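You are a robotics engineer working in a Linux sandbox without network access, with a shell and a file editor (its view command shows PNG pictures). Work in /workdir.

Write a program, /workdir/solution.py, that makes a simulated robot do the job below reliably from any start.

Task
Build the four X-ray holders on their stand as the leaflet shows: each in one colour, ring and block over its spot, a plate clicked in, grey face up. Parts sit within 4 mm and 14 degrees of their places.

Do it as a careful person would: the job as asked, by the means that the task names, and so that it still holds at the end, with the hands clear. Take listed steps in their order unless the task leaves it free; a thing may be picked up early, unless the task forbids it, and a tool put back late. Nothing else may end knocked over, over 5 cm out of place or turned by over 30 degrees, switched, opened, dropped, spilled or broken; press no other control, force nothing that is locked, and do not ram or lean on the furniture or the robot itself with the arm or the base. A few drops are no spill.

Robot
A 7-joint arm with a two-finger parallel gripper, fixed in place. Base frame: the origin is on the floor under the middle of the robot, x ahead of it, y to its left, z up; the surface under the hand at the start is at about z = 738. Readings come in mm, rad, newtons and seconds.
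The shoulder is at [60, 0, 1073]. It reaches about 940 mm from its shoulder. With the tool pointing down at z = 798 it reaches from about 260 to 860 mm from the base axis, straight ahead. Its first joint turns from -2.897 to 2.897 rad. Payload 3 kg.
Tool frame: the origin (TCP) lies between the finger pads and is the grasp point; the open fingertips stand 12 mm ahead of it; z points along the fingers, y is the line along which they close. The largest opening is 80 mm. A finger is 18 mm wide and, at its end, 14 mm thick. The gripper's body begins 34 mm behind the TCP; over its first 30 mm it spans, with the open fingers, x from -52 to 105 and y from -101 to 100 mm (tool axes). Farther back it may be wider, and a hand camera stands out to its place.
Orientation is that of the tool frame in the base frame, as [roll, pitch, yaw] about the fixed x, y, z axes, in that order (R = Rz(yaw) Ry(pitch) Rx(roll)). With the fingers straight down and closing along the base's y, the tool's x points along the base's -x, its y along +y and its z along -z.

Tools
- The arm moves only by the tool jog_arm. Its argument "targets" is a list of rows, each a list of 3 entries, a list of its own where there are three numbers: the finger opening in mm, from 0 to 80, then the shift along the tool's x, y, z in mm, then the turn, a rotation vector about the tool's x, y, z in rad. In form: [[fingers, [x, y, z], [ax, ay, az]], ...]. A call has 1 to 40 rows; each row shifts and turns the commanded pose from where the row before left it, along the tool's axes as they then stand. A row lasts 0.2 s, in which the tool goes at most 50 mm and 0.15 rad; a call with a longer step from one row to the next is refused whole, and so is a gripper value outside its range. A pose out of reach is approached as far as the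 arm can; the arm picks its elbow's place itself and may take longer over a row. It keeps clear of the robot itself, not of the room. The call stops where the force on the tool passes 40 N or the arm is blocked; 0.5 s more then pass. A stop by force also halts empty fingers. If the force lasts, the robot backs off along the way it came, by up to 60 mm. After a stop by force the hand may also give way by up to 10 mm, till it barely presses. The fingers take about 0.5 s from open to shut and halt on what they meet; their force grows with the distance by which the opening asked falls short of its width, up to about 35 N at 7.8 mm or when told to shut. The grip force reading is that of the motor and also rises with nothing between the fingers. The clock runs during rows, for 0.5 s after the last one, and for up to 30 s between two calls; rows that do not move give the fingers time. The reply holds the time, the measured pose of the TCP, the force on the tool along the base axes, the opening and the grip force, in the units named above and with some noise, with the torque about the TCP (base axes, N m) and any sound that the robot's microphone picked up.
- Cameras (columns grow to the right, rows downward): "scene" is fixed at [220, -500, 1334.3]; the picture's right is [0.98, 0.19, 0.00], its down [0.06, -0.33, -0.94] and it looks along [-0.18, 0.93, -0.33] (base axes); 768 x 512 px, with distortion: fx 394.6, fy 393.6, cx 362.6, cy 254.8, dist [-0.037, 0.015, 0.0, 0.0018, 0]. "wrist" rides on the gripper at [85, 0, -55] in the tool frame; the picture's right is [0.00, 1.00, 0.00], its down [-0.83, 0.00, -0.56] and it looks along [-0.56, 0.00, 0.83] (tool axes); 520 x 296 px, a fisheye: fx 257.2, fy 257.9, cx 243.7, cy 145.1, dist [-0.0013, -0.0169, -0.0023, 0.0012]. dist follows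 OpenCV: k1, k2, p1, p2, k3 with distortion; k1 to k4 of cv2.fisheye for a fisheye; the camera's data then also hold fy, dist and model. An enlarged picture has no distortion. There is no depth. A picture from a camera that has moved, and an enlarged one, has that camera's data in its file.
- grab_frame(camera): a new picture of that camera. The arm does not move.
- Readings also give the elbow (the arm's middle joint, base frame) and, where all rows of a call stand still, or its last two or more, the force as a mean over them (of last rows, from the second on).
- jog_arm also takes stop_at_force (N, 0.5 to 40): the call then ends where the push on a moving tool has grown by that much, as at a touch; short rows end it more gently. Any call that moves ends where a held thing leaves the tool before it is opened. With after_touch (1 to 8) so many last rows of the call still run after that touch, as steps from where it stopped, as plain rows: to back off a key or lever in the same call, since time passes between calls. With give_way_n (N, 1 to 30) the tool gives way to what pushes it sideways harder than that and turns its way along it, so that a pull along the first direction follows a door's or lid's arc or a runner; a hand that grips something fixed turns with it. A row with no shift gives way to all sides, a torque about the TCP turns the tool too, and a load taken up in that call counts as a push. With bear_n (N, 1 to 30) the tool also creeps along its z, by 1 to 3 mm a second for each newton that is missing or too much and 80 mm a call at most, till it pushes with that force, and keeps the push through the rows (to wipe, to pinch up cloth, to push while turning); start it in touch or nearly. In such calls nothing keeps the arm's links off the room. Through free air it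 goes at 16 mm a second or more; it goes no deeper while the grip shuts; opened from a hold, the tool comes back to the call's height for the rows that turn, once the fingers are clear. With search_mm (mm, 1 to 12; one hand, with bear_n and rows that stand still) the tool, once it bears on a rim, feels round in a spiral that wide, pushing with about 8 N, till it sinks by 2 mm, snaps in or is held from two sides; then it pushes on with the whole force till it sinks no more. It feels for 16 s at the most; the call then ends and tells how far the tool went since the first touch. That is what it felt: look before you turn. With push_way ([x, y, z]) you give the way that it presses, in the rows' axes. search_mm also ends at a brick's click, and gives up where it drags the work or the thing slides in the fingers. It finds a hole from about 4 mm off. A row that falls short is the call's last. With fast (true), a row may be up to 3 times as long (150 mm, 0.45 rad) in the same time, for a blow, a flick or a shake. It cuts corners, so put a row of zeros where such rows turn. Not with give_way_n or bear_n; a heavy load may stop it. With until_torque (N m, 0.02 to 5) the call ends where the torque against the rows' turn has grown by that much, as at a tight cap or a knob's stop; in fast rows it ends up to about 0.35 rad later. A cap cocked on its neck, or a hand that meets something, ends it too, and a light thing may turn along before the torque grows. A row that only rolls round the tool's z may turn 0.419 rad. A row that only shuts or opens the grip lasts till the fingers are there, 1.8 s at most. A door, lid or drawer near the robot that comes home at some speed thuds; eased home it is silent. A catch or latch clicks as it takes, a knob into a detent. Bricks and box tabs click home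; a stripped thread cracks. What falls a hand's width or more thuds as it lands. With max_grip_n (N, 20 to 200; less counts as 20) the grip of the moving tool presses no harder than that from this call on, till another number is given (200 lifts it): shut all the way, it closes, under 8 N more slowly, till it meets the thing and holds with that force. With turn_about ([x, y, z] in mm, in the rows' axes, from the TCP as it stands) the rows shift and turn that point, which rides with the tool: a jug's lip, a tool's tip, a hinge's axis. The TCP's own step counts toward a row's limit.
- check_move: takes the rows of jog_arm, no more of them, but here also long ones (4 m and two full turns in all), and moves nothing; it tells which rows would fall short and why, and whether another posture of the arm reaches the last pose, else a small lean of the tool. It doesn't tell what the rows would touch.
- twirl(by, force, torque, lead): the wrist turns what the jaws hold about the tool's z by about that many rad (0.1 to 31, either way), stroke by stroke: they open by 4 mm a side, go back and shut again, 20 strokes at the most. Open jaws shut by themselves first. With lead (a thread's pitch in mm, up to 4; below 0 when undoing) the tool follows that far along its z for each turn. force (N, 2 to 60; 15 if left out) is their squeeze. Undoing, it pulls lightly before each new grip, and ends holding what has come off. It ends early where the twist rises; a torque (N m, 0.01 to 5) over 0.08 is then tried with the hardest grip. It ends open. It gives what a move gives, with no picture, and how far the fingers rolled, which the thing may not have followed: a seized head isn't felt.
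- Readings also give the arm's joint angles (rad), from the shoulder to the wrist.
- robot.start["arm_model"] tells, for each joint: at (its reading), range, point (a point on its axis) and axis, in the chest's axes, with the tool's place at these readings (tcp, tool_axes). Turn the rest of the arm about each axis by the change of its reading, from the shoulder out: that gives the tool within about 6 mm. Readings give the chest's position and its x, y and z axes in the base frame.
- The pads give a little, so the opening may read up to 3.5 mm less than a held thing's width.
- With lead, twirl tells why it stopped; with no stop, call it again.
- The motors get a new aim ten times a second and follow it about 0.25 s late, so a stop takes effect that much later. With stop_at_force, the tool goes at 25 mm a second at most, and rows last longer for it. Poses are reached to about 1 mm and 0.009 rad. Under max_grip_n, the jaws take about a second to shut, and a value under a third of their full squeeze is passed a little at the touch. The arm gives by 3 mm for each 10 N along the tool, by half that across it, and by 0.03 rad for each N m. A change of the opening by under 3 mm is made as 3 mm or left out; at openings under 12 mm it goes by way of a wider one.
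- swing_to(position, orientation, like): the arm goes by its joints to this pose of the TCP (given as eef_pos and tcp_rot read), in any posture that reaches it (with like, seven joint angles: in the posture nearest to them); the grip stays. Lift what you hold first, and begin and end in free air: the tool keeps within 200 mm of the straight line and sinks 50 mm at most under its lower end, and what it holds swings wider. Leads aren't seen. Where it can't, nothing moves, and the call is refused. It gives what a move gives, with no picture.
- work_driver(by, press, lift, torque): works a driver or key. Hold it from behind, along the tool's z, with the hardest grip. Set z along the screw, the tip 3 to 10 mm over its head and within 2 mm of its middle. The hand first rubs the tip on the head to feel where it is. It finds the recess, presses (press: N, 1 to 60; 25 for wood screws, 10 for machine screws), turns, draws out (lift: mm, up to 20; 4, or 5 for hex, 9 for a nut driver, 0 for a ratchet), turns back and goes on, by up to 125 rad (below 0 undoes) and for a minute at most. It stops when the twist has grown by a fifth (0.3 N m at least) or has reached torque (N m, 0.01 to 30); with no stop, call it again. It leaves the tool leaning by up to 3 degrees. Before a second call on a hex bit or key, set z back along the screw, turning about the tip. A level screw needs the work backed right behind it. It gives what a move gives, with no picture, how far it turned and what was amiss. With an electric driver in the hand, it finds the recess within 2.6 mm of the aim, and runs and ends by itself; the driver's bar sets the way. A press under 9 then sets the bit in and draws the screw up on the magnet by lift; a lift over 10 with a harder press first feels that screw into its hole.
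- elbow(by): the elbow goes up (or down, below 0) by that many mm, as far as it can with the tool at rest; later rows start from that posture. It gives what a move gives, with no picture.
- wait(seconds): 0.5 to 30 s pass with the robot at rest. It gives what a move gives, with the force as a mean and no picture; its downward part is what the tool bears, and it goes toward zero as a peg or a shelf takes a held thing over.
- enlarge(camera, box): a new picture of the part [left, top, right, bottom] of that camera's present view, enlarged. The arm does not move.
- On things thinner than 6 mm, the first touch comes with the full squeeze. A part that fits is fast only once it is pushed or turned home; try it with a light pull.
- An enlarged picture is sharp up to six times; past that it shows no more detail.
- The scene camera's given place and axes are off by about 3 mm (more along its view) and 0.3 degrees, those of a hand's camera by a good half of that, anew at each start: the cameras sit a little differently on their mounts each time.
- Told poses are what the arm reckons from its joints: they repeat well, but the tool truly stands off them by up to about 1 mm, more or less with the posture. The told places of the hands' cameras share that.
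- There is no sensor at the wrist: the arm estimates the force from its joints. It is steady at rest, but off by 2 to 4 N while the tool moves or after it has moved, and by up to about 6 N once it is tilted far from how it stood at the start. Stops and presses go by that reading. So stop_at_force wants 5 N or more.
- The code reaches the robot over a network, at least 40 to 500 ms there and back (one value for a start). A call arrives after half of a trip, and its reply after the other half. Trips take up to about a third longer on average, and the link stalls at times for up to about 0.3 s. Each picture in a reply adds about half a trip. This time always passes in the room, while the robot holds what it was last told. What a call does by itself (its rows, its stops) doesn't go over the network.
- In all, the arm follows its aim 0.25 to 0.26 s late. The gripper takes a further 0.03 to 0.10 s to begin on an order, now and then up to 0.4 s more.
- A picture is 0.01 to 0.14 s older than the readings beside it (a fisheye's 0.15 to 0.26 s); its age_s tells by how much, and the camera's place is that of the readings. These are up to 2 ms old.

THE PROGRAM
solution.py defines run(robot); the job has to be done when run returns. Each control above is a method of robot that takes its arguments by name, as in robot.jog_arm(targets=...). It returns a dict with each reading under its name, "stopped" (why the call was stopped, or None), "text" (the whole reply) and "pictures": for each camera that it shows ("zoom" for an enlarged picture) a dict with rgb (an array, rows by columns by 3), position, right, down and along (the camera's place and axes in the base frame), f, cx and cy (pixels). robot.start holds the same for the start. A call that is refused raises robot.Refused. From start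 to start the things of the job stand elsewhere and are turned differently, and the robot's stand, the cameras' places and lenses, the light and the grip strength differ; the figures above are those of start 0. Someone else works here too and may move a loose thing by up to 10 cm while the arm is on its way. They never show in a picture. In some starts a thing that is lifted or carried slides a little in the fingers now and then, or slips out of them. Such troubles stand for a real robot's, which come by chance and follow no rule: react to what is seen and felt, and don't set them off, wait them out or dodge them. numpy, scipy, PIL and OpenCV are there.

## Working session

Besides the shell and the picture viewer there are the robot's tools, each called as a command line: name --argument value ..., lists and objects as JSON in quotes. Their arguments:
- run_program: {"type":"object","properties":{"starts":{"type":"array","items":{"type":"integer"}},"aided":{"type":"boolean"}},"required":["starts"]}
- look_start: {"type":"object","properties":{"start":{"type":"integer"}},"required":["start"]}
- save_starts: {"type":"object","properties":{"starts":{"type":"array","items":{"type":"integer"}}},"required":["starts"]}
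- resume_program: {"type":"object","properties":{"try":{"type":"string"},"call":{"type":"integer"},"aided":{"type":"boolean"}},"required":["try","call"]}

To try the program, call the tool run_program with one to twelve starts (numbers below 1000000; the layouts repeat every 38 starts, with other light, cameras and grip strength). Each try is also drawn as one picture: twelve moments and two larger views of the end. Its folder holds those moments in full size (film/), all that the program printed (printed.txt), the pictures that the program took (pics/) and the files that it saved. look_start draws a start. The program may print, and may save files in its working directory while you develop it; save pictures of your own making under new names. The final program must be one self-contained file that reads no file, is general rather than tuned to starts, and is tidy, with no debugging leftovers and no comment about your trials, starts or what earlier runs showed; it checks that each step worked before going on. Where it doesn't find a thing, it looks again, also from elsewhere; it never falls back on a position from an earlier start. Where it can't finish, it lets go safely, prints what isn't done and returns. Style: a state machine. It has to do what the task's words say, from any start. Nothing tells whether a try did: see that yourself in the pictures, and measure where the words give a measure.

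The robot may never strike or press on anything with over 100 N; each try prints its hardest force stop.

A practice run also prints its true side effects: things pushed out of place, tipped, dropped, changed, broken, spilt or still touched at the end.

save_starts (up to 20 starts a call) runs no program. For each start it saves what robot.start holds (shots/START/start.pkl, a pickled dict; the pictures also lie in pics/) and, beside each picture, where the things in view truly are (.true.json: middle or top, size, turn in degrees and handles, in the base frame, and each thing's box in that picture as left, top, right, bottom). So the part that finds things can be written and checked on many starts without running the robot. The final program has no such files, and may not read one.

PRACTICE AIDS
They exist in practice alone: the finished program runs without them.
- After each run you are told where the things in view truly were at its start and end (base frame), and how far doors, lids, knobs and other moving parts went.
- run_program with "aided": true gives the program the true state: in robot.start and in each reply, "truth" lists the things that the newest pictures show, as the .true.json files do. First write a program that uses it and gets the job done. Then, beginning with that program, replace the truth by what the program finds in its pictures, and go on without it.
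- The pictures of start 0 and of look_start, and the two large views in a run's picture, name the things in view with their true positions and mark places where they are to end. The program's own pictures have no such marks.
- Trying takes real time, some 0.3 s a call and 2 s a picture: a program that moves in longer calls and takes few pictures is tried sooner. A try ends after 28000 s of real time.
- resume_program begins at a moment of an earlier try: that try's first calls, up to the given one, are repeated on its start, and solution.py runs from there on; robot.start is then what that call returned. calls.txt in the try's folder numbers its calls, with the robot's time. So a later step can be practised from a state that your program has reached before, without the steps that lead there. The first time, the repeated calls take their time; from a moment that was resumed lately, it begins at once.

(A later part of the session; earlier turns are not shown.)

```bash
cd /workdir && cat src/30_vision.py src/40_arm.py
```

```text
# ---------------------------------------------------------------- pictures

HUES = {"teal": (180, 26), "orange": (26, 26), "purple": (272, 28), "green": (128, 27)}
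MOUNT = np.array([[0, -0.8268, -0.5625, 84.2], [1, 0, 0, 0], [0, -0.5625, 0.8268, -55], [0, 0, 0, 1]])
CAMERA_SLOPE = angle(MOUNT[:3, 2], Z)


def sample(image, uv):
    """The image at pixel places of any shape; 0 outside it."""
    flat = np.asarray(uv, np.float32).reshape(-1, 2)
    grid = np.vstack([flat, np.zeros((1000 - len(flat) % 1000, 2), np.float32)]).reshape(-1, 1000, 2)
    values = cv2.remap(image, grid, None, cv2.INTER_LINEAR).reshape(-1, *image.shape[2:])
    return values[:len(flat)].reshape(*np.shape(uv)[:-1], *image.shape[2:])


class Lens:
    """Maps between the hand camera's own axes and its pixels."""

    def __init__(self, data):
        self.focal = np.array([data["f"], data.get("fy", data["f"])], float)
        self.centre = np.array([data["cx"], data["cy"]], float)
        self.size = np.array(data["rgb"].shape[1::-1])
        self.bend = np.r_[np.array(data["dist"])[::-1], 1] if data.get("model") == "fisheye" else None

    def pixels(self, points):
        xy, depth = points[..., :2], points[..., 2:]
        if self.bend is None:
            return xy / np.maximum(depth, 1e-3) * self.focal + self.centre
        off = norm(xy, axis=-1, keepdims=True) + 1e-9
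        ray = np.arctan2(off, depth)
        return xy / off * ray * np.polyval(self.bend, np.minimum(ray, 1.5) ** 2) * self.focal + self.centre

    def rays(self, uv):
        xy = (np.asarray(uv, float) - self.centre) / self.focal
        if self.bend is not None:
            ray = bent = norm(xy, axis=-1, keepdims=True) + 1e-9
            for _ in range(5):
                ray = bent / np.polyval(self.bend, ray ** 2)
            xy = xy / bent * np.tan(np.minimum(ray, 1.5))
        return unit(np.concatenate([xy, np.ones_like(xy[..., :1])], -1))

    def shows(self, uv, border=0):
        return ((uv >= border) & (uv <= self.size - 1 - border)).all(-1)


class Picture:
    """A picture of the hand camera, with the pose of the tool when it was taken."""

    def __init__(self, data, frame, mount, white):
        self.lens = Lens(data)
        told = shift(*data["position"])
        told[:3, :3] = Rotation.from_matrix(np.c_[data["right"], data["down"], data["along"]]).as_matrix()
        self.tool = frame @ told @ inv(MOUNT)
        self.set_mount(mount)
        self.rgb = cv2.GaussianBlur(data["rgb"].astype(np.float32), (0, 0), 0.8) / np.float32(white)
        self.fingers, self.hiders = [], []
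        self.maps = {}

    def set_mount(self, mount):
        self.pose = self.tool @ mount
        self.eye = self.pose[:3, 3]

    def pixels(self, points):
        return self.lens.pixels((np.asarray(points, float) - self.eye) @ self.pose[:3, :3])

    def rays(self, uv):
        return self.lens.rays(uv) @ self.pose[:3, :3].T

    def at_height(self, uv, z):
        rays = self.rays(uv)
        return self.eye + rays * (z - self.eye[2]) / np.minimum(rays[..., 2:], -1e-3)

    def likeness(self, colour):
        """For each pixel, how much it looks like that colour, from 0 to 1."""
        if colour not in self.maps:
            hue, saturation, value = cv2.split(cv2.cvtColor(self.rgb, cv2.COLOR_RGB2HSV))
            strength = saturation * value / (value + 15)
            if colour in HUES:
                middle, width = HUES[colour]
                off = np.abs((hue - middle + 180) % 360 - 180)
                like = np.clip((width - off) / 10 + 0.5, 0, 1) * np.clip((strength - 0.15) / 0.16, 0, 1)
            else:
                like = np.clip((0.36 - strength) / 0.12, 0, 1)
            self.maps[colour] = like
        return self.maps[colour]


class Edges:
    """Where the outline of a body at a guessed pose really lies in a picture.

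    A "light" face doesn't show edge-on. A "dark" body may be a little lighter than its own shadow.
    Of "lit metal" only the upper side shows, and its width is known less well.
    """

    def __init__(self, picture, shape, colour, pose, reach, hiders):
        self.picture, self.colour = picture, colour
        eye, leeway = (place(pose, shape.middle) + 15 * Z, 1.7) if colour == "lit metal" else (picture.eye, 1)
        points, out = shape.outline(place(inv(pose), eye))
        world, beside = place(pose, points), place(pose, points + 0.5 * out)
        seen = picture.lens.shows(picture.pixels(world), 4)
        seen &= colour != "light" or angle(unit(eye - pose[:3, 3]), pose[:3, 2]) < 78
        seen &= ~hidden(hiders, picture.eye, np.vstack([world, beside])).reshape(2, -1).any(0)
        self.points, world, beside = points[seen], world[seen], beside[seen]
        uv = picture.pixels(world)
        along = picture.pixels(world + np.cross(unit(world - eye), beside - world)) - uv
        across = picture.pixels(beside) - uv
        self.normals = unit(along[:, ::-1] * [1, -1])
        self.normals *= np.sign((self.normals * across).sum(1, keepdims=True))
        self.scale = 2 * leeway * np.median(norm(across, axis=1)) if len(uv) else 1.0
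        self.uv, self.found = self.search(uv, colour, int(np.clip(reach * self.scale, 3, 60)))

    def search(self, uv, colour, reach):
        steps = np.arange(-reach - 3, reach + 4)
        lines = uv[:, None] + steps[:, None] * self.normals[:, None]
        side = (self.normals[:, ::-1] * [1, -1])[:, None]
        rgb = sum(sample(self.picture.rgb, lines + k * side) for k in (-1.5, 0, 1.5)) / 3
        like = sample(self.picture.likeness(colour), lines)
        slope = norm(rgb[:, 2:] - rgb[:, :-2], axis=2)
        before, here, after = slope[:, 1:-3], slope[:, 2:-2], slope[:, 3:-1]
        inner, outer, light = like[:, :-6], like[:, 6:], rgb.mean(2) + 10
        if colour in HUES:
            score = np.clip(inner - 0.7 * outer, 0, 1) * here / (here + 6)
        elif colour == "light":
            score = inner * np.clip(1.6 - 2 * light[:, 6:] / light[:, :-6], 0, 1) * here / (here + 10)
        elif colour == "dark":
            contrast = np.log(light[:, 6:] / light[:, :-6])
            score = inner * np.clip(8 * np.abs(contrast) - 0.3, 0, 1) * (contrast > -0.6) * here / (here + 4)
        else:
            score = (here - 3) / (here + 8)
        inside = self.picture.lens.shows(lines)
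        score = score * (here >= before) * (here > after) * inside[:, :-6] * inside[:, 6:]
        best = (score / (1 + 2 * (steps[3:-3] / reach) ** 2)).argmax(1)
        a, b, c, score = (v[np.arange(len(uv)), best] for v in (before, here, after, score))
        offset = best - reach + np.clip(0.5 * (a - c) / (a - 2 * b + c - 1e-6), -0.5, 0.5)
        return uv + offset[:, None] * self.normals, np.where(score > 0.16, score, 0)

    def errors(self, pose, camera_step=None):
        """The distances in mm from the outline at that pose to the edges."""
        camera = self.picture.pose if camera_step is None else self.picture.pose @ camera_step
        uv = self.picture.lens.pixels(place(inv(camera) @ pose, self.points))
        return ((uv - self.uv) * self.normals).sum(1) / self.scale


def solve(errors, weights, spread, offset, width):
    """A robust least-squares step. The unknowns stand at offset from a guess that is good to spread."""
    size = np.minimum(spread, 1) * 1e-3
    base = errors(0 * size)
    slopes = np.stack([(errors(step) - base) / step.sum() for step in np.diag(size)], 1)
    step = 0 * size
    for _ in range(5):
        w = weights / (1 + ((base + slopes @ step) / width) ** 2) ** 2 / (0.3 + width) ** 2
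        step = -np.linalg.solve(slopes.T * w @ slopes + np.diag(spread ** -2.0),
                                slopes.T * w @ base + offset * spread ** -2.0)
    return step


# ---------------------------------------------------------------- the robot

LINKS = np.array([[60, 0, 1073], [0, 0, 0], [0, 0, 316], [82.5, 0, 0], [-82.5, 0, 384], [0, 0, 0], [-88, 0, 207.0]])
JOINTS_LOW = np.array([-2.7, -1.6, -1.2, 0.72, -2.0, -0.42, -3.52])
JOINTS_HIGH = np.array([2.7, 1.6, 1.2, 2.9, 2.0, 3.0, 1.95])
SURFACE_Z = 738.0
POINTING_DOWN = turn(Y * np.pi)
WARNINGS = ("out of reach", "leant on")


class Setback(Exception):
    """A step did not go as planned."""


def forward(joints):
    """For rows of joint angles: the tool's poses, and the joints' places and axes (base frame)."""
    count = len(joints)
    poses, places, axes = np.tile(np.eye(4), (count, 1, 1)), [], []
    for k, link in enumerate(LINKS):
        i, j, axis = (2, 0, 1) if k % 2 else (0, 1, 2)
        step = np.tile(shift(*link), (count, 1, 1))
        step[:, i, i] = step[:, j, j] = np.cos(joints[:, k])
        step[:, j, i], step[:, i, j] = np.sin(joints[:, k]), -np.sin(joints[:, k])
        poses = poses @ step
        places.append(poses[:, :3, 3])
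        axes.append(poses[:, :3, axis])
    return poses, np.stack(places, 1), np.stack(axes, 1)


def postures(goals):
    """Joint angles with a raised elbow for tool poses (base frame), and which of them are in easy reach."""
    wrist = goals[:, :3, 3] - 207 * goals[:, :3, 2] - LINKS[0]
    heading = np.arctan2(wrist[:, 1], wrist[:, 0])
    yaw = np.arctan2(-goals[:, 0, 1] - goals[:, 1, 0], goals[:, 1, 1] - goals[:, 0, 0])
    joints = np.tile([0, 0.5, 0, 1.7, 0, 0.95, 0], (len(goals), 1))
    joints[:, 0], joints[:, 6] = heading, (heading - yaw + 1.25 * np.pi) % (2 * np.pi) - 1.25 * np.pi
    for pull in [0.4] * 22 + [0] * 4:
        poses, places, axes = forward(joints)
        turns = Rotation.from_matrix(goals[:, :3, :3] @ poses[:, :3, :3].swapaxes(1, 2)).as_rotvec()
        error = np.c_[(goals - poses)[:, :3, 3] / 400, turns]
        slopes = np.concatenate([np.cross(axes, places[:, -1:] - places) / 400, axes], 2)
        beyond = joints - np.clip(joints, JOINTS_LOW + 0.15, JOINTS_HIGH - 0.15)
        wish = -pull * (joints * [0, 0, 1, 0, 0.5, 0, 0] + 3 * beyond)
        rest = error - np.einsum("nj,njk->nk", wish, slopes)
        damped = slopes.swapaxes(1, 2) @ slopes + 1e-3 * np.eye(6)
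        step = wish + (slopes @ np.linalg.solve(damped, rest[..., None]))[..., 0]
        joints = joints + step * np.minimum(1, 0.4 / (np.abs(step).max(1, keepdims=True) + 1e-9))
    return joints, (np.abs(error).max(1) < 1e-3) & ((joints > JOINTS_LOW) & (joints < JOINTS_HIGH)).all(1)


class Hand:
    """The robot's hand and its camera, moved by poses in the working frame."""

    def __init__(self, robot):
        self.robot = robot
        self.frame, self.mount, self.white = np.eye(4), MOUNT, np.ones(3)
        self.lens = self.hitch = None
        self.clicked = False
        self.read(robot.start)
        self.aim, self.opening, self.steady = self.pose, min(self.width, 80.0), True

    def work_in(self, frame):
        change = inv(frame) @ self.frame
        self.frame, self.pose, self.aim = frame, change @ self.pose, change @ self.aim

    def read(self, reply):
        pose = shift(*reply["eef_pos"])
        pose[:3, :3] = Rotation.from_euler("xyz", reply["tcp_rot"]).as_matrix()
        self.pose = inv(self.frame) @ pose
        self.joints = np.array(reply["joint angles"], float)
        self.width = reply["width"]
        self.push = reply.get("mean force", reply["force"])[2]
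        self.clicked |= any(sound in str(reply.get("heard")) for sound in ("snap", "click"))

    def ask(self, control, **arguments):
        try:
            return getattr(self.robot, control)(**arguments)
        except self.robot.Refused as refusal:
            raise Setback(f"{control} was refused: {refusal}") from None

    def call(self, control, **arguments):
        """Runs a control that moves; tells whether it ran to its end with the arm free."""
        reply = self.ask(control, **arguments)
        self.read(reply)
        self.hitch = reply["stopped"] or ", ".join(words for words in WARNINGS if words in reply["text"])
        return not self.hitch

    def move(self, goal, speed=200, rest=0, **options):
        """Goes straight to a pose at about that speed in mm/s; tells whether it got there unstopped."""
        length, degrees = apart(self.aim, goal)
        count = int(max(1, np.ceil(length / (0.2 * speed)), np.ceil(degrees / 7)))
        way = [between(self.aim, goal, k / count) for k in range(count + 1)] + [goal] * rest
        steps = [twist(inv(a) @ b).round(6).tolist() for a, b in zip(way, way[1:])]
        rows = [[float(self.opening), step[:3], step[3:]] for step in steps]
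        arrived = all(self.call("jog_arm", targets=rows[k:k + 40], **options) for k in range(0, len(rows), 40))
        self.aim, self.steady = goal if arrived else self.pose, arrived and rest >= 2
        return arrived

    def go(self, goal, speed=200, rest=0, **options):
        """A move through free air."""
        if not self.move(goal, speed, rest, **options):
            raise Setback(f"a move was cut short ({self.hitch})")
        length, degrees = apart(self.pose, goal)
        if length > 2 or degrees > 1:
            self.aim = self.pose

    def creep(self, goal, point):
        """Sinks to a pose in steps; each takes out the sideways error that is left at a point in tool axes."""
        for left in (4.5, 3, 1.5, 0):
            error = place(goal, point) - place(self.pose, point)
            self.go(shift(*error * [0.8, 0.8, 1] + left * Z) @ self.aim, 50, rest=1)

    def approach(self, goal):
        """Goes gently to a pose at which the fingertips may just touch the ground, and eases off if they do."""
        near = between(goal, self.aim, min(1, 5 / max(apart(goal, self.aim)[0], 1)))
        if not (self.move(near, 25, stop_at_force=8) and self.move(goal, 8, rest=1, stop_at_force=8)):
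            short = apart(self.pose, goal)[0]
            if short > 5:
                raise Setback("the fingers met something")
            self.move(shift(z=0.3) @ between(goal, self.pose, 2.5 / max(short, 2.5)))

    def sink(self, depth, force, speed):
        """Goes straight down by that depth, or till the push has grown by that force."""
        return self.move(shift(z=-depth) @ self.aim, speed, rest=1, stop_at_force=force)

    def bear_down(self, force, is_home):
        """Pushes down step by step till is_home() or till the push reaches that force, then eases off."""
        for _ in range(24):
            if is_home() or self.push > force or not self.move(shift(z=-2.5) @ self.aim, rest=1):
                break
        home = is_home()
        self.move(shift(z=self.pose[2, 3] - self.aim[2, 3]) @ self.aim, 50)
        return home

    def swing(self, goal, joints, halvings=3):
        """Goes to a pose by turning all joints evenly; a way that is refused is tried in two halves."""
        base = self.frame @ goal
        try:
            arrived = self.call("swing_to", position=base[:3, 3].tolist(), like=joints.tolist(),
                                orientation=Rotation.from_matrix(base[:3, :3]).as_euler("xyz").tolist())
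        except Setback:
            if not halvings:
                raise
            halfway = (self.joints + joints) / 2
            self.swing(inv(self.frame) @ forward(halfway[None])[0][0], halfway, halvings - 1)
            return self.swing(goal, joints, halvings - 1)
        self.aim, self.steady = goal if arrived else self.pose, False
        if not arrived:
            raise Setback(f"a swing was cut short ({self.hitch})")

    def grip(self, opening, **options):
        self.opening = opening
        self.move(self.aim, rest=2, **options)

    def reaches(self, poses):
        return postures(self.frame @ np.reshape(poses, (-1, 4, 4)))

    def shoulder(self):
        return place(inv(self.frame), LINKS[0])

    def outward(self, point):
        """The level direction from the robot's shoulder to a point."""
        return unit((point - self.shoulder()) * [1, 1, 0])

    def photo(self, points=None):
        """A picture of the whole view, or an enlarged one of the part that holds the points."""
        if not self.steady:
            self.steady = self.call("wait", seconds=0.5)
        if points is None:
            data = self.ask("grab_frame", camera="wrist")["pictures"]["wrist"]
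            self.lens = Lens(data)
            rgb = data["rgb"].reshape(-1, 3).astype(float)
            rgb = rgb[(rgb.min(1) > 40) & (rgb.max(1) < 250)]
            self.white = np.median(rgb / rgb.mean(1, keepdims=True), axis=0) if len(rgb) else self.white
        else:
            uv = np.clip(self.lens.pixels(place(inv(self.pose @ self.mount), points)), 0, self.lens.size)
            half = np.minimum(max(np.ptp(uv, axis=0).max() / 2, 42), self.lens.size / 2)
            middle = np.clip((uv.min(0) + uv.max(0)) / 2, half, self.lens.size - half)
            window = np.r_[middle - half, middle + half].astype(int).tolist()
            data = self.ask("enlarge", camera="wrist", box=window)["pictures"]["zoom"]
        picture = Picture(data, inv(self.frame), self.mount, self.white)
        finger = shift(y=self.width / 2 - 0.7)
        picture.hiders = picture.fingers = [(FINGER, picture.tool @ turn(Z * side) @ finger) for side in (0, np.pi)]
        return picture
```

```bash
cd /workdir && cat src/32_fit.py
```

```text
Fit = namedtuple("Fit", "pose share length")
NO_FIT = Fit(None, 0, np.inf)
NARROW, WIDE = (3.5, 2.5, 1.5, 1, 0.7, 0.5), (7, 5, 3.5, 2.5, 1.5, 1, 0.7)
WIDEST = (20, 14, 10) + WIDE
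POSTURE_ERROR = (2.5, 2.5, 2, 0.005, 0.005, 0.005)
POSSIBLE, LIKELY, SURE = 0.5, 0.62, 0.85


def merit(found):
    """The length of outline that was matched, less what was not."""
    return found.length * (2.5 * found.share - 1.5)


def is_gone(found):
    """Whether enough of the outline was in view to tell that the body isn't there."""
    return found.share < LIKELY and found.length > 40


def trace(pictures, looks, pose, reach):
    return [Edges(picture, shape, colour, pose, reach,
                  picture.hiders + [(other, pose) for other, _ in looks if other is not shape])
            for picture in pictures for shape, colour in looks]


def trust(edges):
    return np.concatenate([0.2 * e.found * min(1, e.scale / 3) ** 2 for e in edges])


def judge(edges, pose):
    """How much of the outline in view lies on an edge, with each colour counting alike."""
    good = {}
    for e in edges:
        good.setdefault(e.colour, []).extend((e.found > 0) & (np.abs(e.errors(pose)) < 0.4 + 0.7 / e.scale))
    return Fit(pose, np.mean([sum(on) / max(len(on), 20) for on in good.values()]), sum(map(len, good.values())))


def fit(pictures, looks, pose, spread, reaches=WIDE, frame=None):
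    """Fits a body's outline to the pictures. Its pose may be off by spread along and about frame's axes."""
    frame = pose @ shift(*looks[0][0].middle) if frame is None else frame
    within, offset = inv(frame) @ pose, np.zeros(6)

    def errors(step):
        moved = frame @ nudge(offset + step) @ within
        return np.concatenate([e.errors(moved) for e in edges])

    for reach in reaches:
        edges = trace(pictures, looks, pose, reach)
        offset += solve(errors, trust(edges), np.array(spread, float), offset, reach / 2)
        pose = frame @ nudge(offset) @ within
    return judge(edges, pose)


def fit_mount(pictures, looks):
    """Fits the level stand, near the origin, and the camera's true place on the hand to pictures from all sides."""
    spread, offset = np.array([20, 20, 20, 0.001, 0.001, 0.1, 5, 5, 8, 0.01, 0.01, 0.01]), np.zeros(12)

    def errors(step):
        stand, camera = nudge((offset + step)[:6]), inv(nudge(offset[6:])) @ nudge((offset + step)[6:])
        return np.concatenate([e.errors(stand, camera) for e in edges])

    for reach in WIDEST:
        edges = trace(pictures, looks, nudge(offset[:6]), reach)
        offset += solve(errors, trust(edges), spread, offset, reach / 2)
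        for picture in pictures:
            picture.set_mount(MOUNT @ nudge(offset[6:]))
    return judge(edges, nudge(offset[:6])), MOUNT @ nudge(offset[6:])


# ---------------------------------------------------------------- searching the pictures

def plane_grid(frame, half, cell):
    """A square grid of points in the frame's x-y plane."""
    x, y = np.meshgrid(*[np.arange(-round(half / cell), round(half / cell) + 1) * cell] * 2)
    return place(frame, np.stack([x, y, 0 * x], -1))


def guess_stand(picture, height):
    """The stand's pose and its colours from left to right, by the row of four spots."""
    cell = 4.0
    grid = plane_grid(shift(*picture.at_height(picture.lens.centre, height)), 500, cell)
    off = norm(plane_grid(np.eye(4), 36, cell), axis=-1)
    spot, round_it = off < SPOT_RADIUS - 3, (off > SPOT_RADIUS + 4) & (off < 37)
    kernel = np.float32(spot / spot.sum() - round_it / round_it.sum())
    maps = {c: cv2.filter2D(sample(picture.likeness(c), picture.pixels(grid)), -1, kernel) for c in HUES}
    peaks = []
    for score in maps.values():
        rows, columns = np.nonzero((score > 0.3) & (score >= cv2.dilate(score, np.ones((9, 9)))))
        peaks += list(grid[rows, columns])
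    best, guess = 1.6, None
    for (a, b), (i, j) in itertools.product(itertools.permutations(peaks, 2), itertools.combinations(SOCKETS_X, 2)):
        if abs(norm(b - a) / (j - i) - 1) > 0.15 or np.cross(b - a, a)[2] < 0:
            continue
        spots = np.array([a + (b - a) * (x - i) / (j - i) for x in SOCKETS_X])
        scores = {c: sample(score, (spots - grid[0, 0])[:, :2] / cell) for c, score in maps.items()}
        for colours in itertools.permutations(HUES):
            total = sum(scores[c][k] for k, c in enumerate(colours))
            if total > best:
                middle = picture.eye + (spots.mean(0) - picture.eye) * (j - i) / norm(b - a)
                pose = shift(*middle) @ tip_onto(X, unit(b - a)) @ shift(0, -SPOT_Y, -STAND_Z)
                best, guess = total, (pose, colours)
    return guess


def cover(picture, bodies):
    """The pixels that the bodies take up."""
    mask = np.zeros(picture.rgb.shape[:2], np.uint8)
    for shape, pose in bodies:
        for piece in shape.pieces:
            uv = picture.pixels(place(pose, piece))
            if np.abs(uv).max() < 1e4:
                cv2.fillConvexPoly(mask, cv2.convexHull(uv.round().astype(np.int32)), 1)
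    return cv2.dilate(mask, np.ones((5, 5), np.uint8)) > 0


def on_bench(points):
    """Whether points lie over the open part of the bench."""
    x, y, z = np.moveaxis(points, -1, 0)
    behind = ((np.abs(x - 22) < 215) & (y > 75 + 0.5 * z)) | ((x < -250) & (y > 80))
    return (np.abs(x) < WALL_X) & (y > -345) & (y < 340) & ~behind


def blobs(picture, others, colour, areas):
    """The middles of the patches of a colour that no known body explains, at the height that other pictures tell."""
    mask, *masks = (np.uint8((p.likeness(colour) > 0.5) & ~cover(p, p.hiders)) for p in [picture] + others)
    count, labels = cv2.connectedComponents(cv2.dilate(mask, np.ones((5, 5), np.uint8)))
    sizes, heights = np.bincount(labels[mask > 0], minlength=count), np.arange(BENCH_Z, 180, 2)
    for label in np.argsort(-sizes)[:8]:
        if sizes[label] <= 20:
            return
        pixels = np.argwhere((labels == label) & (mask > 0))[:, ::-1]
        uv = pixels.mean(0)
        lying = ground(picture.at_height(uv, 7)) + 7
        layers = picture.at_height(pixels[::1 + len(pixels) // 200], heights[:, None, None])
        scores = sum(sample(m, p.pixels(layers)).mean(1) for p, m in zip(others, masks))
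        scores = scores - np.abs(heights - lying) / 2000
        raised = [heights[scores.argmax()]] if scores.max() > 0.3 and heights[scores.argmax()] > lying + 4 else []
        for height in raised + [lying]:
            point, rays = picture.at_height(uv, height), picture.rays([uv, uv + [1, 0], uv + [0, 1]])
            area = sizes[label] * norm(np.cross(*(rays[1:] - rays[0]))) * norm(point - picture.eye) ** 2
            if on_bench(point) and areas[0] < area < areas[1]:
                yield point


def guess_by_shape(picture, part, point):
    """The poses near a point in which a ring or block best fills the patch of its colour."""
    cell, kind = 2.0, part.kind
    facing = shift(*point) @ tip_onto(Z, unit(point - picture.eye))
    half = round((kind.solid.radius + 4) / cell)
    grid = plane_grid(facing, half * cell + 40, cell)
    worth = np.where(cover(picture, picture.hiders), 0, 2 * picture.likeness(part.colour) - 1).astype(np.float32)
    seen = sample(worth, picture.pixels(grid))
    downs = [(down, 1.1) for down in kind.rests + [-Z]] + [(down, 1.0) for down in sphere(70)]
    guesses = []
    for down, favour in downs:
        lying = tip_onto(down, -Z) @ shift(*-kind.solid.middle)
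        for yaw in rad(np.arange(0, 360, 15)):
            pose = turn(Z * yaw) @ lying
            columns, rows = ((place(pose, kind.fine) @ facing[:3, :2]) / cell + half).round().astype(int).T
            shadow = np.zeros((2 * half + 1,) * 2, np.float32)
            shadow[rows, columns] = 1
            shadow *= cv2.blur(shadow, (3, 3)) ** 3
            _, score, _, (column, row) = cv2.minMaxLoc(cv2.matchTemplate(seen, shadow, cv2.TM_CCORR))
            guesses.append((score * favour, shift(*grid[row + half, column + half]) @ pose))
    guesses.sort(key=lambda guess: -guess[0])
    chosen = []
    for score, pose in guesses[:80]:
        if score > max(25, 0.7 * guesses[0][0]) and all(apart(pose, other)[1] > 24 for other in chosen):
            chosen.append(pose)
    return chosen[:8]


def guess_lying_arm(pictures, collar):
    """The poses of an arm with its collar at that point, by the straight edges of its shaft."""
    slopes, yaws = (a.ravel() for a in np.meshgrid(rad(np.arange(3, 80, 7)), rad(np.arange(0, 360, 1.5))))
    ways = np.c_[np.cos(yaws) * np.cos(slopes), np.sin(yaws) * np.cos(slopes), np.sin(slopes)]
    shafts = collar + ways[:, None] * np.r_[-45:-9:3, 12:46:3][:, None]
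    scores = -0.01 * slopes - (shafts[:, 0, 2] < ground(shafts[:, 0]) - 4)
    for picture in pictures:
        across = unit(np.cross(ways, collar - picture.eye))[:, None]
        left, a, b, right = (np.log(sample(picture.rgb, picture.pixels(shafts + k * across)).mean(-1) + 10)
                             for k in (-4, -1, 1, 4))
        contrast = np.maximum(*(np.minimum(np.abs(inner - left), np.abs(inner - right)) for inner in (a, b)))
        scores = scores + np.minimum(contrast, 0.15).mean(1)
    chosen = []
    for way in ways[np.argsort(-scores)[:150]]:
        if all(8 < angle(way, other) < 172 for other in chosen):
            chosen.append(way)
    return [square_up(shift(*collar) @ tip_onto(Z, way) @ shift(*-COLLAR)) for way in chosen[:6]]


def square_up(pose):
    """An arm's pose rolled so that its sides are upright, as the fingers will take them."""
    pose = pose.copy()
    pose[:3, 0] = unit(np.cross(Z, pose[:3, 2]))
    pose[:3, 1] = np.cross(pose[:3, 2], pose[:3, 0])
    return pose


def guess_plates(picture, known):
    """Yields the possible poses for each four-cornered patch that may be a plate's light face or dark back."""
    light, patches = picture.rgb.mean(2), []
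    for level, side in itertools.product(np.geomspace(10, 220, 36), (1, -1)):
        mask = np.uint8((side * (light - level) > 0) & ~known)
        for contour in cv2.findContours(mask, cv2.RETR_LIST, cv2.CHAIN_APPROX_NONE)[0]:
            if -1e5 < cv2.contourArea(contour, oriented=True) < -120 and picture.lens.shows(contour, 1).all():
                patches.append(square_patch(picture.rays(contour[:, 0])) + (side,))
    taken = []
    for misfit, facing, stretch, side in sorted(patches, key=lambda patch: patch[0] - 0.05 * patch[3]):
        if misfit > 0.12 or any(angle(facing[:3, 2], other) < 2.5 for other in taken):
            continue
        poses = []
        for axes, lean in itertools.product((stretch, stretch[:, ::-1] * [1, -1]), (1, -1)):
            axes = axes / ((11.9, 16.9) if side > 0 else (16.3, 21.3))
            _, (scale, least), (_, slant) = np.linalg.svd(axes)
            x, y = np.vstack([axes / scale, lean * np.sqrt(1 - (least / scale) ** 2) * slant]).T * [[1], [-side]]
            pose = shift(z=1 / scale)
            pose[:3, :3] = np.c_[x, y, np.cross(x, y)]
            pose = shift(*picture.eye) @ facing @ pose
            if on_bench(pose[:3, 3]) and -60 < pose[2, 3] < 190:
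                level = about(pose[:3, 3], tip_onto(pose[:3, 2], side * Z)) @ pose
                poses += [pose, grounded(picture, PLATE, pose)]
                poses += [grounded(picture, PLATE, level, height) for height in (0, REST_Z)]
        if poses:
            taken.append(facing[:3, 2])
            yield poses


def square_patch(rays):
    """For the rays to a patch's outline: how unlike a slanted square it is, axes that face it, and its half sides."""
    facing = tip_onto(Z, unit(rays.mean(0)))
    flat = rays @ facing[:3, :2] / (rays @ facing[:3, 2:3])
    moments = cv2.moments(np.float32(1000 * flat))
    area, x, y, xx, xy, yy = (moments[name] for name in ("m00", "m10", "m01", "mu20", "mu11", "mu02"))
    middle = np.array([x, y]) / area / 1000
    stretch = np.linalg.cholesky(np.array([[xx, xy], [xy, yy]]) * 3 / area) / 1000
    square = (flat - middle) @ inv(stretch).T
    askew = turn(Z * np.angle(-np.mean((square @ [1, 1j]) ** 4)) / 4)[:2, :2]
    misfit = np.abs(np.abs(square @ askew).max(1) - 1).mean() * 2
    return misfit, facing @ tip_onto(Z, unit(np.r_[middle, 1])), stretch @ askew


def guess_plate_backs(picture, known):
    """Yields a pose for each plate that seems to lie back up, which on the dark mat may show by its rim alone."""
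    cell, half, yaws = 1.5, PLATE.solid.corners.max(0), rad(np.arange(0, 180, 10))
    grid = plane_grid(shift(*picture.at_height(picture.lens.size / 2, 5)), 300, cell)
    light = np.log(sample(picture.rgb.mean(2), picture.pixels(grid)) + 10)
    free = cv2.erode(sample(np.float32(~known), picture.pixels(grid)), None, iterations=2)
    slopes = np.dstack([2.5 * cv2.Sobel(light, -1, *way) * free for way in ((1, 0), (0, 1))])

    def side_score(yaw, k):
        axes = turn(Z * (yaw + k * np.pi / 2))[:3, :3]
        out, along, _ = np.moveaxis(plane_grid(np.eye(4), 28, cell) @ axes, -1, 0)
        side = (np.abs(out - half[k % 2]) < cell / 2) & (np.abs(along) < half[1 - k % 2] - 4)
        return cv2.filter2D(cv2.dilate(np.clip(slopes @ np.float32(axes[:2, 0]), 0, 1), None), -1, side / side.sum())

    sides = np.array([[side_score(yaw, k) for k in range(4)] for yaw in yaws])
    scores = (sides.mean(1) + sides.min(1)) / 2
    score = scores.max(0) - cv2.blur(np.minimum(norm(slopes, axis=2) / 2, 1), (15, 15))
    score *= on_bench(grid) & (cv2.blur(light, (9, 9)) < cv2.blur(light, (41, 41)))
    for row, column in np.argwhere((score > 0.55) & (score >= cv2.dilate(score, np.ones((21, 21))))):
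        yield shift(*grid[row, column]) @ turn(Z * yaws[scores[:, row, column].argmax()]) @ POINTING_DOWN


def is_bare_rest(pictures, found):
    """Whether a plate was fitted to an empty rest, which looks like its face: in line with it, but not lying on it."""
    middle, level = found.pose[:3, 3], abs(found.pose[2, 2]) > 0.98
    if merit(found) > 200 or level and abs(middle[2] - PLATE.stores[0][2, 3]) < 4:
        return False
    return any(norm(np.cross(unit(middle - picture.eye), rest + REST_Z / 2 * Z - picture.eye)) < 8
               for picture in pictures for rest in PLATE_RESTS)


def grounded(picture, kind, pose, height=0):
    """The pose, slid along the line of sight till the part is at that height over the ground."""
    sight = unit(place(pose, kind.solid.middle) - picture.eye)
    for _ in range(2):
        points = place(pose, kind.solid.corners)
        pose = shift(*sight * (points[:, 2] - ground(points) - height).min() / max(-sight[2], 0.2)) @ pose
    return pose


def ranged(pictures, eye, part, pose):
    """The pose, slid along the line of sight from the eye to where the pictures show the part's colour."""
    shape, colour = part.looks(pose)[0]
    if colour not in HUES:
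        return pose
    steps = np.outer(np.arange(-180, 31, 3), unit(place(pose, shape.middle) - eye))
    points = place(pose, shape.points[::3]) + steps[:, None]
    scores = sum(sample(picture.likeness(colour), picture.pixels(points)).mean(1) for picture in pictures)
    return shift(*steps[(scores - norm(steps, axis=1) / 1000).argmax()]) @ pose


def guesses(picture, others, part):
    """Yields a list of likely poses for each place where the picture seems to show a loose part."""
    kind = part.kind
    if kind is ARM:
        for point in blobs(picture, others, part.colour, (50, 330)):
            yield guess_lying_arm([picture] + others, point)
    elif kind is PLATE:
        known = cover(picture, [body for body in picture.hiders if body[0] is kind.solid])
        yield from guess_plates(picture, known)
        for pose in guess_plate_backs(picture, known):
            yield [pose] + [pose @ turn(axis * rad(15)) for axis in (X, -X, Y, -Y)]
    else:
        for point in blobs(picture, others, part.colour, (250, 6000)):
            poses = guess_by_shape(picture, part, point)
            yield poses if point[2] > ground(point) + 30 else [grounded(picture, kind, pose) for pose in poses]


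def fit_loose(pictures, part, pose):
    twins = [pose @ twin for twin in part.kind.fallen.twins if part.kind.has_fallen(pose)]
    return max((fit(pictures, part.looks(pose), start, part.kind.slack) for start in [pose] + twins), key=merit)


def fit_near(pictures, part, pose, spread, frame):
    """Fits a part whose pose is known to that spread. If it doesn't match, the arm's own error is allowed for."""
    near = fit(pictures, part.looks(pose), pose, spread, NARROW, frame)
    if near.share > SURE:
        return near
    far = fit(pictures, part.looks(pose), pose, np.hypot(spread, POSTURE_ERROR), (5,) + NARROW, frame)
    return far if far.share > max(near.share + 0.1, LIKELY) else near


def fit_seated(pictures, part):
    return fit_near(pictures, part, part.seat(), part.kind.play, part.seat())


def fit_again(pictures, part, pose):
    """Refines a pose that has been measured before. An arm's thin outline may change it less."""
    spread = np.array([0.6, 0.6, 0.3, 0.008, 0.008, 0.008]) * (1 if part.kind is ARM else 2)
    return fit_near(pictures, part, pose, spread, shift(*place(pose, part.kind.looks[0][0].middle)))


def finds(pictures, part):
    """Yields fits of a loose part to all the pictures: at its usual places, then where one of them seems to show it."""
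    solid = part.kind.solid
    taken = [pose for shape, pose in pictures[0].hiders if shape is solid]
    for pose in part.kind.stores + ([part.seat()] if part.base.done else []):
        in_view = any(picture.lens.shows(picture.pixels(place(pose, solid.middle)), 30) for picture in pictures)
        if in_view and all(apart(pose, other, solid.middle)[0] > 25 for other in taken):
            yield fit_loose(pictures, part, pose)
    for picture in pictures:
        others = [other for other in pictures if other is not picture]
        for poses in guesses(picture, others, part):
            fits = sorted((fit_loose([picture], part, pose) for pose in poses), key=merit, reverse=True)
            for k, seen in enumerate(fits):
                if seen.share > POSSIBLE and all(sum(apart(seen.pose, other.pose)) > 12 for other in fits[:k]):
                    yield fit_loose(pictures, part, ranged(others, picture.eye, part, seen.pose))


def best_of(fits, enough):
    """The best of the fits, of which no more are made once one matches well enough."""
    best = NO_FIT
    for found in fits:
        best = max(best, found, key=merit)
        if best.share > enough:
            break
    return best
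```

run_program --starts '[158,159,160,161,162,173]' --aided true

```text
start 158: the program ran to its end; ended at 1232 s after 808 calls; force stops 0; side effects: none; picture: runs/055_start158/film.png
truly, at the start (base frame, mm): teal collared arm middle [476.0, 511.0, 807.0], turned -41.0 degrees; teal aiming ring middle [746.0, 429.0, 754.0], turned -41.0 degrees; teal holder block middle [741.0, 193.0, 746.0], turned 23.0 degrees; orange collared arm middle [427.0, 455.0, 807.0], turned -41.0 degrees; orange aiming ring middle [366.0, 761.0, 754.0], turned 165.0 degrees; orange holder block middle [653.0, 338.0, 751.0], turned -148.0 degrees; purple collared arm middle [427.0, 554.0, 807.0], turned -41.0 degrees; purple aiming ring middle [811.0, 291.0, 752.0], turned -136.0 degrees; purple holder block middle [279.0, 533.0, 751.0], turned -108.0 degrees; green collared arm middle [378.0, 497.0, 807.0], turned -41.0 degrees; green aiming ring middle [432.0, 701.0, 754.0], turned -41.0 degrees; green holder block middle [253.0, 628.0, 751.0], turned -64.0 degrees; sleeved plate middle [544.0, 452.0, 755.0], turned -41.0 degrees; sleeved plate middle [492.0, 392.0, 755.0], turned -41.0 degrees; sleeved plate middle [601.0, 403.0, 755.0], turned -41.0 degrees; sleeved plate middle [549.0, 343.0, 755.0], turned -41.0 degrees
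truly, at the end (base frame, mm): teal aiming ring middle [493.0, 632.0, 819.0], turned -41.0 degrees; teal holder block middle [494.0, 634.0, 880.0], turned -41.0 degrees; orange collared arm middle [572.0, 604.0, 821.0], turned -41.0 degrees; orange aiming ring middle [552.0, 581.0, 819.0], turned -41.0 degrees; orange holder block middle [553.0, 583.0, 880.0], turned -41.0 degrees; purple collared arm middle [630.0, 553.0, 821.0], turned -41.0 degrees; purple aiming ring middle [610.0, 531.0, 819.0], turned -41.0 degrees; purple holder block middle [611.0, 532.0, 880.0], turned -41.0 degrees; green collared arm middle [689.0, 502.0, 821.0], turned -41.0 degrees; green aiming ring middle [669.0, 479.0, 819.0], turned -41.0 degrees; green holder block middle [671.0, 481.0, 880.0], turned -41.0 degrees; sleeved plate middle [605.0, 525.0, 895.0], turned -41.0 degrees; sleeved plate middle [488.0, 627.0, 895.0], turned -41.0 degrees; sleeved plate middle [665.0, 474.0, 895.0], turned -41.0 degrees; sleeved plate middle [547.0, 576.0, 895.0], turned -41.0 degrees; holder stand middle [583.0, 558.0, 770.0], turned -41.0 degrees
All four holders are built.

start 159: the program ran to its end; ended at 1081 s after 727 calls; force stops 0; side effects: none; picture: runs/055_start159/film.png
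truly, at the start (base frame, mm): teal collared arm middle [395.0, 461.0, 820.0], turned -38.0 degrees; teal aiming ring middle [642.0, 348.0, 766.0], turned 175.0 degrees; teal holder block middle [633.0, 210.0, 763.0], turned -144.0 degrees; orange collared arm middle [349.0, 402.0, 820.0], turned -38.0 degrees; orange aiming ring middle [283.0, 533.0, 766.0], turned -123.0 degrees; orange holder block middle [541.0, 244.0, 763.0], turned 172.0 degrees; purple collared arm middle [345.0, 501.0, 820.0], turned -38.0 degrees; purple aiming ring middle [763.0, 355.0, 766.0], turned -38.0 degrees; purple holder block middle [218.0, 639.0, 763.0], turned -112.0 degrees; green collared arm middle [298.0, 443.0, 820.0], turned -38.0 degrees; green aiming ring middle [343.0, 649.0, 766.0], turned -38.0 degrees; green holder block middle [151.0, 526.0, 763.0], turned -147.0 degrees; sleeved plate middle [466.0, 405.0, 768.0], turned -38.0 degrees; sleeved plate middle [416.0, 342.0, 768.0], turned -38.0 degrees; sleeved plate middle [525.0, 358.0, 768.0], turned -38.0 degrees; sleeved plate middle [475.0, 296.0, 768.0], turned -38.0 degrees
truly, at the end (base frame, mm): teal collared arm middle [425.0, 607.0, 834.0], turned -38.0 degrees; teal aiming ring middle [406.0, 583.0, 832.0], turned -38.0 degrees; teal holder block middle [408.0, 585.0, 892.0], turned -38.0 degrees; orange collared arm middle [487.0, 558.0, 834.0], turned -38.0 degrees; orange aiming ring middle [468.0, 534.0, 832.0], turned -38.0 degrees; orange holder block middle [469.0, 536.0, 892.0], turned -38.0 degrees; purple collared arm middle [548.0, 509.0, 834.0], turned -38.0 degrees; purple aiming ring middle [529.0, 485.0, 832.0], turned -38.0 degrees; purple holder block middle [530.0, 487.0,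 892.0], turned -38.0 degrees; green collared arm middle [609.0, 461.0, 834.0], turned -38.0 degrees; green aiming ring middle [590.0, 437.0, 832.0], turned -38.0 degrees; green holder block middle [592.0, 438.0, 892.0], turned -38.0 degrees; sleeved plate middle [524.0, 480.0, 907.0], turned -38.0 degrees; sleeved plate middle [402.0, 577.0, 907.0], turned -39.0 degrees; sleeved plate middle [586.0, 431.0, 907.0], turned -38.0 degrees; sleeved plate middle [463.0, 528.0, 907.0], turned -38.0 degrees
All four holders are built.

start 160: the program ran to its end; ended at 1105 s after 750 calls; force stops 0; side effects: none; picture: runs/055_start160/film.png
truly, at the start (base frame, mm): teal collared arm middle [530.0, 339.0, 811.0], turned -52.0 degrees; teal aiming ring middle [780.0, 207.0, 758.0], turned -52.0 degrees; teal holder block middle [906.0, 64.0, 745.0], turned 9.0 degrees; orange collared arm middle [471.0, 292.0, 811.0], turned -52.0 degrees; orange aiming ring middle [355.0, 386.0, 758.0], turned -53.0 degrees; orange holder block middle [695.0, 146.0, 755.0], turned 127.0 degrees; purple collared arm middle [490.0, 390.0, 811.0], turned -52.0 degrees; purple aiming ring middle [719.0, 59.0, 758.0], turned -144.0 degrees; purple holder block middle [465.0, 449.0, 755.0], turned 75.0 degrees; green collared arm middle [431.0, 343.0, 811.0], turned -52.0 degrees; green aiming ring middle [505.0, 607.0, 758.0], turned 18.0 degrees; green holder block middle [419.0, 538.0, 755.0], turned 25.0 degrees; sleeved plate middle [586.0, 268.0, 759.0], turned -52.0 degrees; sleeved plate middle [523.0, 219.0, 759.0], turned -52.0 degrees; sleeved plate middle [632.0, 209.0, 759.0], turned -52.0 degrees; sleeved plate middle [570.0, 160.0, 759.0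], turned -52.0 degrees
truly, at the end (base frame, mm): teal collared arm middle [593.0, 474.0, 825.0], turned -52.0 degrees; teal aiming ring middle [569.0, 455.0, 823.0], turned -52.0 degrees; teal holder block middle [571.0, 456.0, 883.0], turned -52.0 degrees; orange collared arm middle [641.0, 412.0, 825.0], turned -52.0 degrees; orange aiming ring middle [618.0, 393.0, 823.0], turned -52.0 degrees; orange holder block middle [620.0, 394.0, 883.0], turned -52.0 degrees; purple collared arm middle [690.0, 351.0, 825.0], turned -52.0 degrees; purple aiming ring middle [666.0, 332.0, 823.0], turned -52.0 degrees; purple holder block middle [668.0, 333.0, 883.0], turned -52.0 degrees; green collared arm middle [738.0, 290.0, 825.0], turned -52.0 degrees; green aiming ring middle [714.0, 271.0, 823.0], turned -52.0 degrees; green holder block middle [715.0, 273.0, 883.0], turned -52.0 degrees; sleeved plate middle [660.0, 327.0, 899.0], turned -52.0 degrees; sleeved plate middle [563.0, 451.0, 899.0], turned -52.0 degrees; sleeved plate middle [708.0, 267.0, 899.0], turned -52.0 degrees; sleeved plate middle [612.0, 388.0, 899.0], turned -52.0 degrees
All four holders are built.

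start 161: the program ran to its end; ended at 1092 s after 727 calls; force stops 0; side effects: none; picture: runs/055_start161/film.png
truly, at the start (base frame, mm): teal collared arm middle [454.0, 404.0, 806.0], turned -42.0 degrees; teal aiming ring middle [723.0, 319.0, 753.0], turned -42.0 degrees; teal holder block middle [834.0, 174.0, 740.0], turned -13.0 degrees; orange collared arm middle [404.0, 348.0, 806.0], turned -42.0 degrees; orange aiming ring middle [343.0, 655.0, 753.0], turned -42.0 degrees; orange holder block middle [637.0, 226.0, 768.0], turned -42.0 degrees; purple collared arm middle [405.0, 447.0, 806.0], turned -42.0 degrees; purple aiming ring middle [601.0, 105.0, 753.0], turned -105.0 degrees; purple holder block middle [252.0, 534.0, 750.0], turned -77.0 degrees; green collared arm middle [356.0, 391.0, 806.0], turned -42.0 degrees; green aiming ring middle [411.0, 594.0, 753.0], turned -42.0 degrees; green holder block middle [226.0, 440.0, 750.0], turned 8.0 degrees; sleeved plate middle [521.0, 344.0, 754.0], turned -42.0 degrees; sleeved plate middle [468.0, 284.0, 754.0], turned -42.0 degrees; sleeved plate middle [578.0, 295.0, 754.0], turned -42.0 degrees; sleeved plate middle [525.0, 235.0, 754.0], turned -42.0 degrees
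truly, at the end (base frame, mm): teal collared arm middle [492.0, 547.0, 820.0], turned -41.0 degrees; teal aiming ring middle [472.0, 524.0, 819.0], turned -41.0 degrees; teal holder block middle [473.0, 526.0, 879.0], turned -41.0 degrees; orange collared arm middle [550.0, 496.0, 820.0], turned -41.0 degrees; orange aiming ring middle [530.0, 473.0, 819.0], turned -41.0 degrees; orange holder block middle [532.0, 474.0, 879.0], turned -41.0 degrees; purple collared arm middle [609.0, 444.0, 820.0], turned -41.0 degrees; purple aiming ring middle [589.0, 421.0, 819.0], turned -41.0 degrees; purple holder block middle [590.0, 422.0, 879.0], turned -41.0 degrees; green collared arm middle [667.0, 392.0, 820.0], turned -41.0 degrees; green aiming ring middle [647.0, 369.0, 819.0], turned -41.0 degrees; green holder block middle [649.0, 371.0, 879.0], turned -41.0 degrees; sleeved plate middle [584.0, 415.0, 894.0], turned -41.0 degrees; sleeved plate middle [467.0, 519.0, 894.0], turned -41.0 degrees; sleeved plate middle [643.0, 364.0, 894.0], turned -42.0 degrees; sleeved plate middle [525.0, 467.0, 894.0], turned -42.0 degrees
GRASP, the green holder's arm: a move was cut short (stopped in row 4: the held thing left the tool; the commanded pose is now the measured one)
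All four holders are built.

start 162: the program ran to its end; ended at 1262 s after 850 calls; force stops 0; side effects: none; picture: runs/055_start162/film.png
truly, at the start (base frame, mm): teal collared arm middle [500.0, 501.0, 809.0], turned -45.0 degrees; teal aiming ring middle [693.0, 315.0, 756.0], turned -10.0 degrees; teal holder block middle [779.0, 162.0, 743.0], turned 71.0 degrees; orange collared arm middle [447.0, 448.0, 809.0], turned -45.0 degrees; orange aiming ring middle [404.0, 758.0, 756.0], turned -45.0 degrees; orange holder block middle [583.0, 242.0, 747.0], turned 108.0 degrees; purple collared arm middle [454.0, 547.0, 809.0], turned -45.0 degrees; purple aiming ring middle [798.0, 273.0, 756.0], turned 55.0 degrees; purple holder block middle [322.0, 543.0, 753.0], turned 165.0 degrees; green collared arm middle [401.0, 494.0, 809.0], turned -45.0 degrees; green aiming ring middle [467.0, 706.0, 756.0], turned 137.0 degrees; green holder block middle [380.0, 648.0, 753.0], turned 161.0 degrees; sleeved plate middle [564.0, 437.0, 757.0], turned -45.0 degrees; sleeved plate middle [507.0, 380.0, 757.0], turned -45.0 degrees; sleeved plate middle [617.0, 384.0, 757.0], turned -45.0 degrees; sleeved plate middle [560.0, 327.0, 757.0], turned -45.0 degrees
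truly, at the end (base frame, mm): teal aiming ring middle [525.0, 620.0, 822.0], turned -45.0 degrees; teal holder block middle [526.0, 622.0, 882.0], turned -45.0 degrees; orange collared arm middle [602.0, 587.0, 823.0], turned -45.0 degrees; orange aiming ring middle [580.0, 565.0, 822.0], turned -45.0 degrees; orange holder block middle [582.0, 567.0, 882.0], turned -45.0 degrees; purple collared arm middle [657.0, 532.0, 823.0], turned -45.0 degrees; purple aiming ring middle [635.0, 510.0, 822.0], turned -45.0 degrees; purple holder block middle [637.0, 511.0, 882.0], turned -45.0 degrees; green collared arm middle [712.0, 476.0, 823.0], turned -45.0 degrees; green aiming ring middle [690.0, 455.0, 822.0], turned -45.0 degrees; green holder block middle [692.0, 457.0, 882.0], turned -45.0 degrees; sleeved plate middle [630.0, 505.0, 897.0], turned -45.0 degrees; sleeved plate middle [520.0, 615.0, 897.0], turned -45.0 degrees; sleeved plate middle [685.0, 450.0, 897.0], turned -45.0 degrees; sleeved plate middle [575.0, 560.0, 897.0], turned -45.0 degrees; holder stand middle [610.0, 540.0, 772.0], turned -45.0 degrees
CARRY, the teal holder's ring: a swing was cut short (the held thing left the tool; the commanded pose is now the measured one)
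GRASP, the teal holder's ring: it has moved
All four holders are built.

start 173: the program ran to its end; ended at 1307 s after 880 calls; force stops 0; side effects: none; picture: runs/055_start173/film.png
truly, at the start (base frame, mm): teal collared arm middle [320.0, 617.0, 808.0], turned -30.0 degrees; teal aiming ring middle [601.0, 585.0, 754.0], turned -30.0 degrees; teal holder block middle [786.0, 487.0, 741.0], turned 31.0 degrees; orange collared arm middle [282.0, 552.0, 808.0], turned -30.0 degrees; orange aiming ring middle [162.0, 842.0, 754.0], turned -30.0 degrees; orange holder block middle [528.0, 514.0, 751.0], turned 151.0 degrees; purple collared arm middle [264.0, 649.0, 808.0], turned -30.0 degrees; purple aiming ring middle [698.0, 575.0, 754.0], turned -50.0 degrees; purple holder block middle [169.0, 674.0, 751.0], turned 14.0 degrees; green collared arm middle [226.0, 585.0, 808.0], turned -30.0 degrees; green aiming ring middle [241.0, 795.0, 754.0], turned -30.0 degrees; green holder block middle [86.0, 713.0, 751.0], turned 177.0 degrees; sleeved plate middle [398.0, 571.0, 756.0], turned -30.0 degrees; sleeved plate middle [358.0, 502.0, 756.0], turned -30.0 degrees; sleeved plate middle [463.0, 534.0, 756.0], turned -30.0 degrees; sleeved plate middle [422.0, 464.0, 756.0], turned -30.0 degrees
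truly, at the end (base frame, mm): teal aiming ring middle [314.0, 739.0, 820.0], turned -30.0 degrees; teal holder block middle [315.0, 741.0, 880.0], turned -30.0 degrees; orange collared arm middle [397.0, 725.0, 822.0], turned -30.0 degrees; orange aiming ring middle [381.0, 699.0, 820.0], turned -30.0 degrees; orange holder block middle [383.0, 701.0, 880.0], turned -30.0 degrees; purple collared arm middle [464.0, 686.0, 822.0], turned -30.0 degrees; purple aiming ring middle [448.0, 660.0, 820.0], turned -30.0 degrees; purple holder block middle [449.0, 662.0, 880.0], turned -30.0 degrees; green collared arm middle [531.0, 647.0, 822.0], turned -30.0 degrees; green aiming ring middle [516.0, 621.0, 820.0], turned -30.0 degrees; green holder block middle [517.0, 623.0, 880.0], turned -30.0 degrees; sleeved plate middle [445.0, 654.0, 896.0], turned -30.0 degrees; sleeved plate middle [310.0, 733.0, 896.0], turned -30.0 degrees; sleeved plate middle [512.0, 615.0, 896.0], turned -30.0 degrees; sleeved plate middle [379.0, 693.0, 896.0], turned -30.0 degrees; holder stand middle [416.0, 682.0, 770.0], turned -30.0 degrees
All four holders are built.
```

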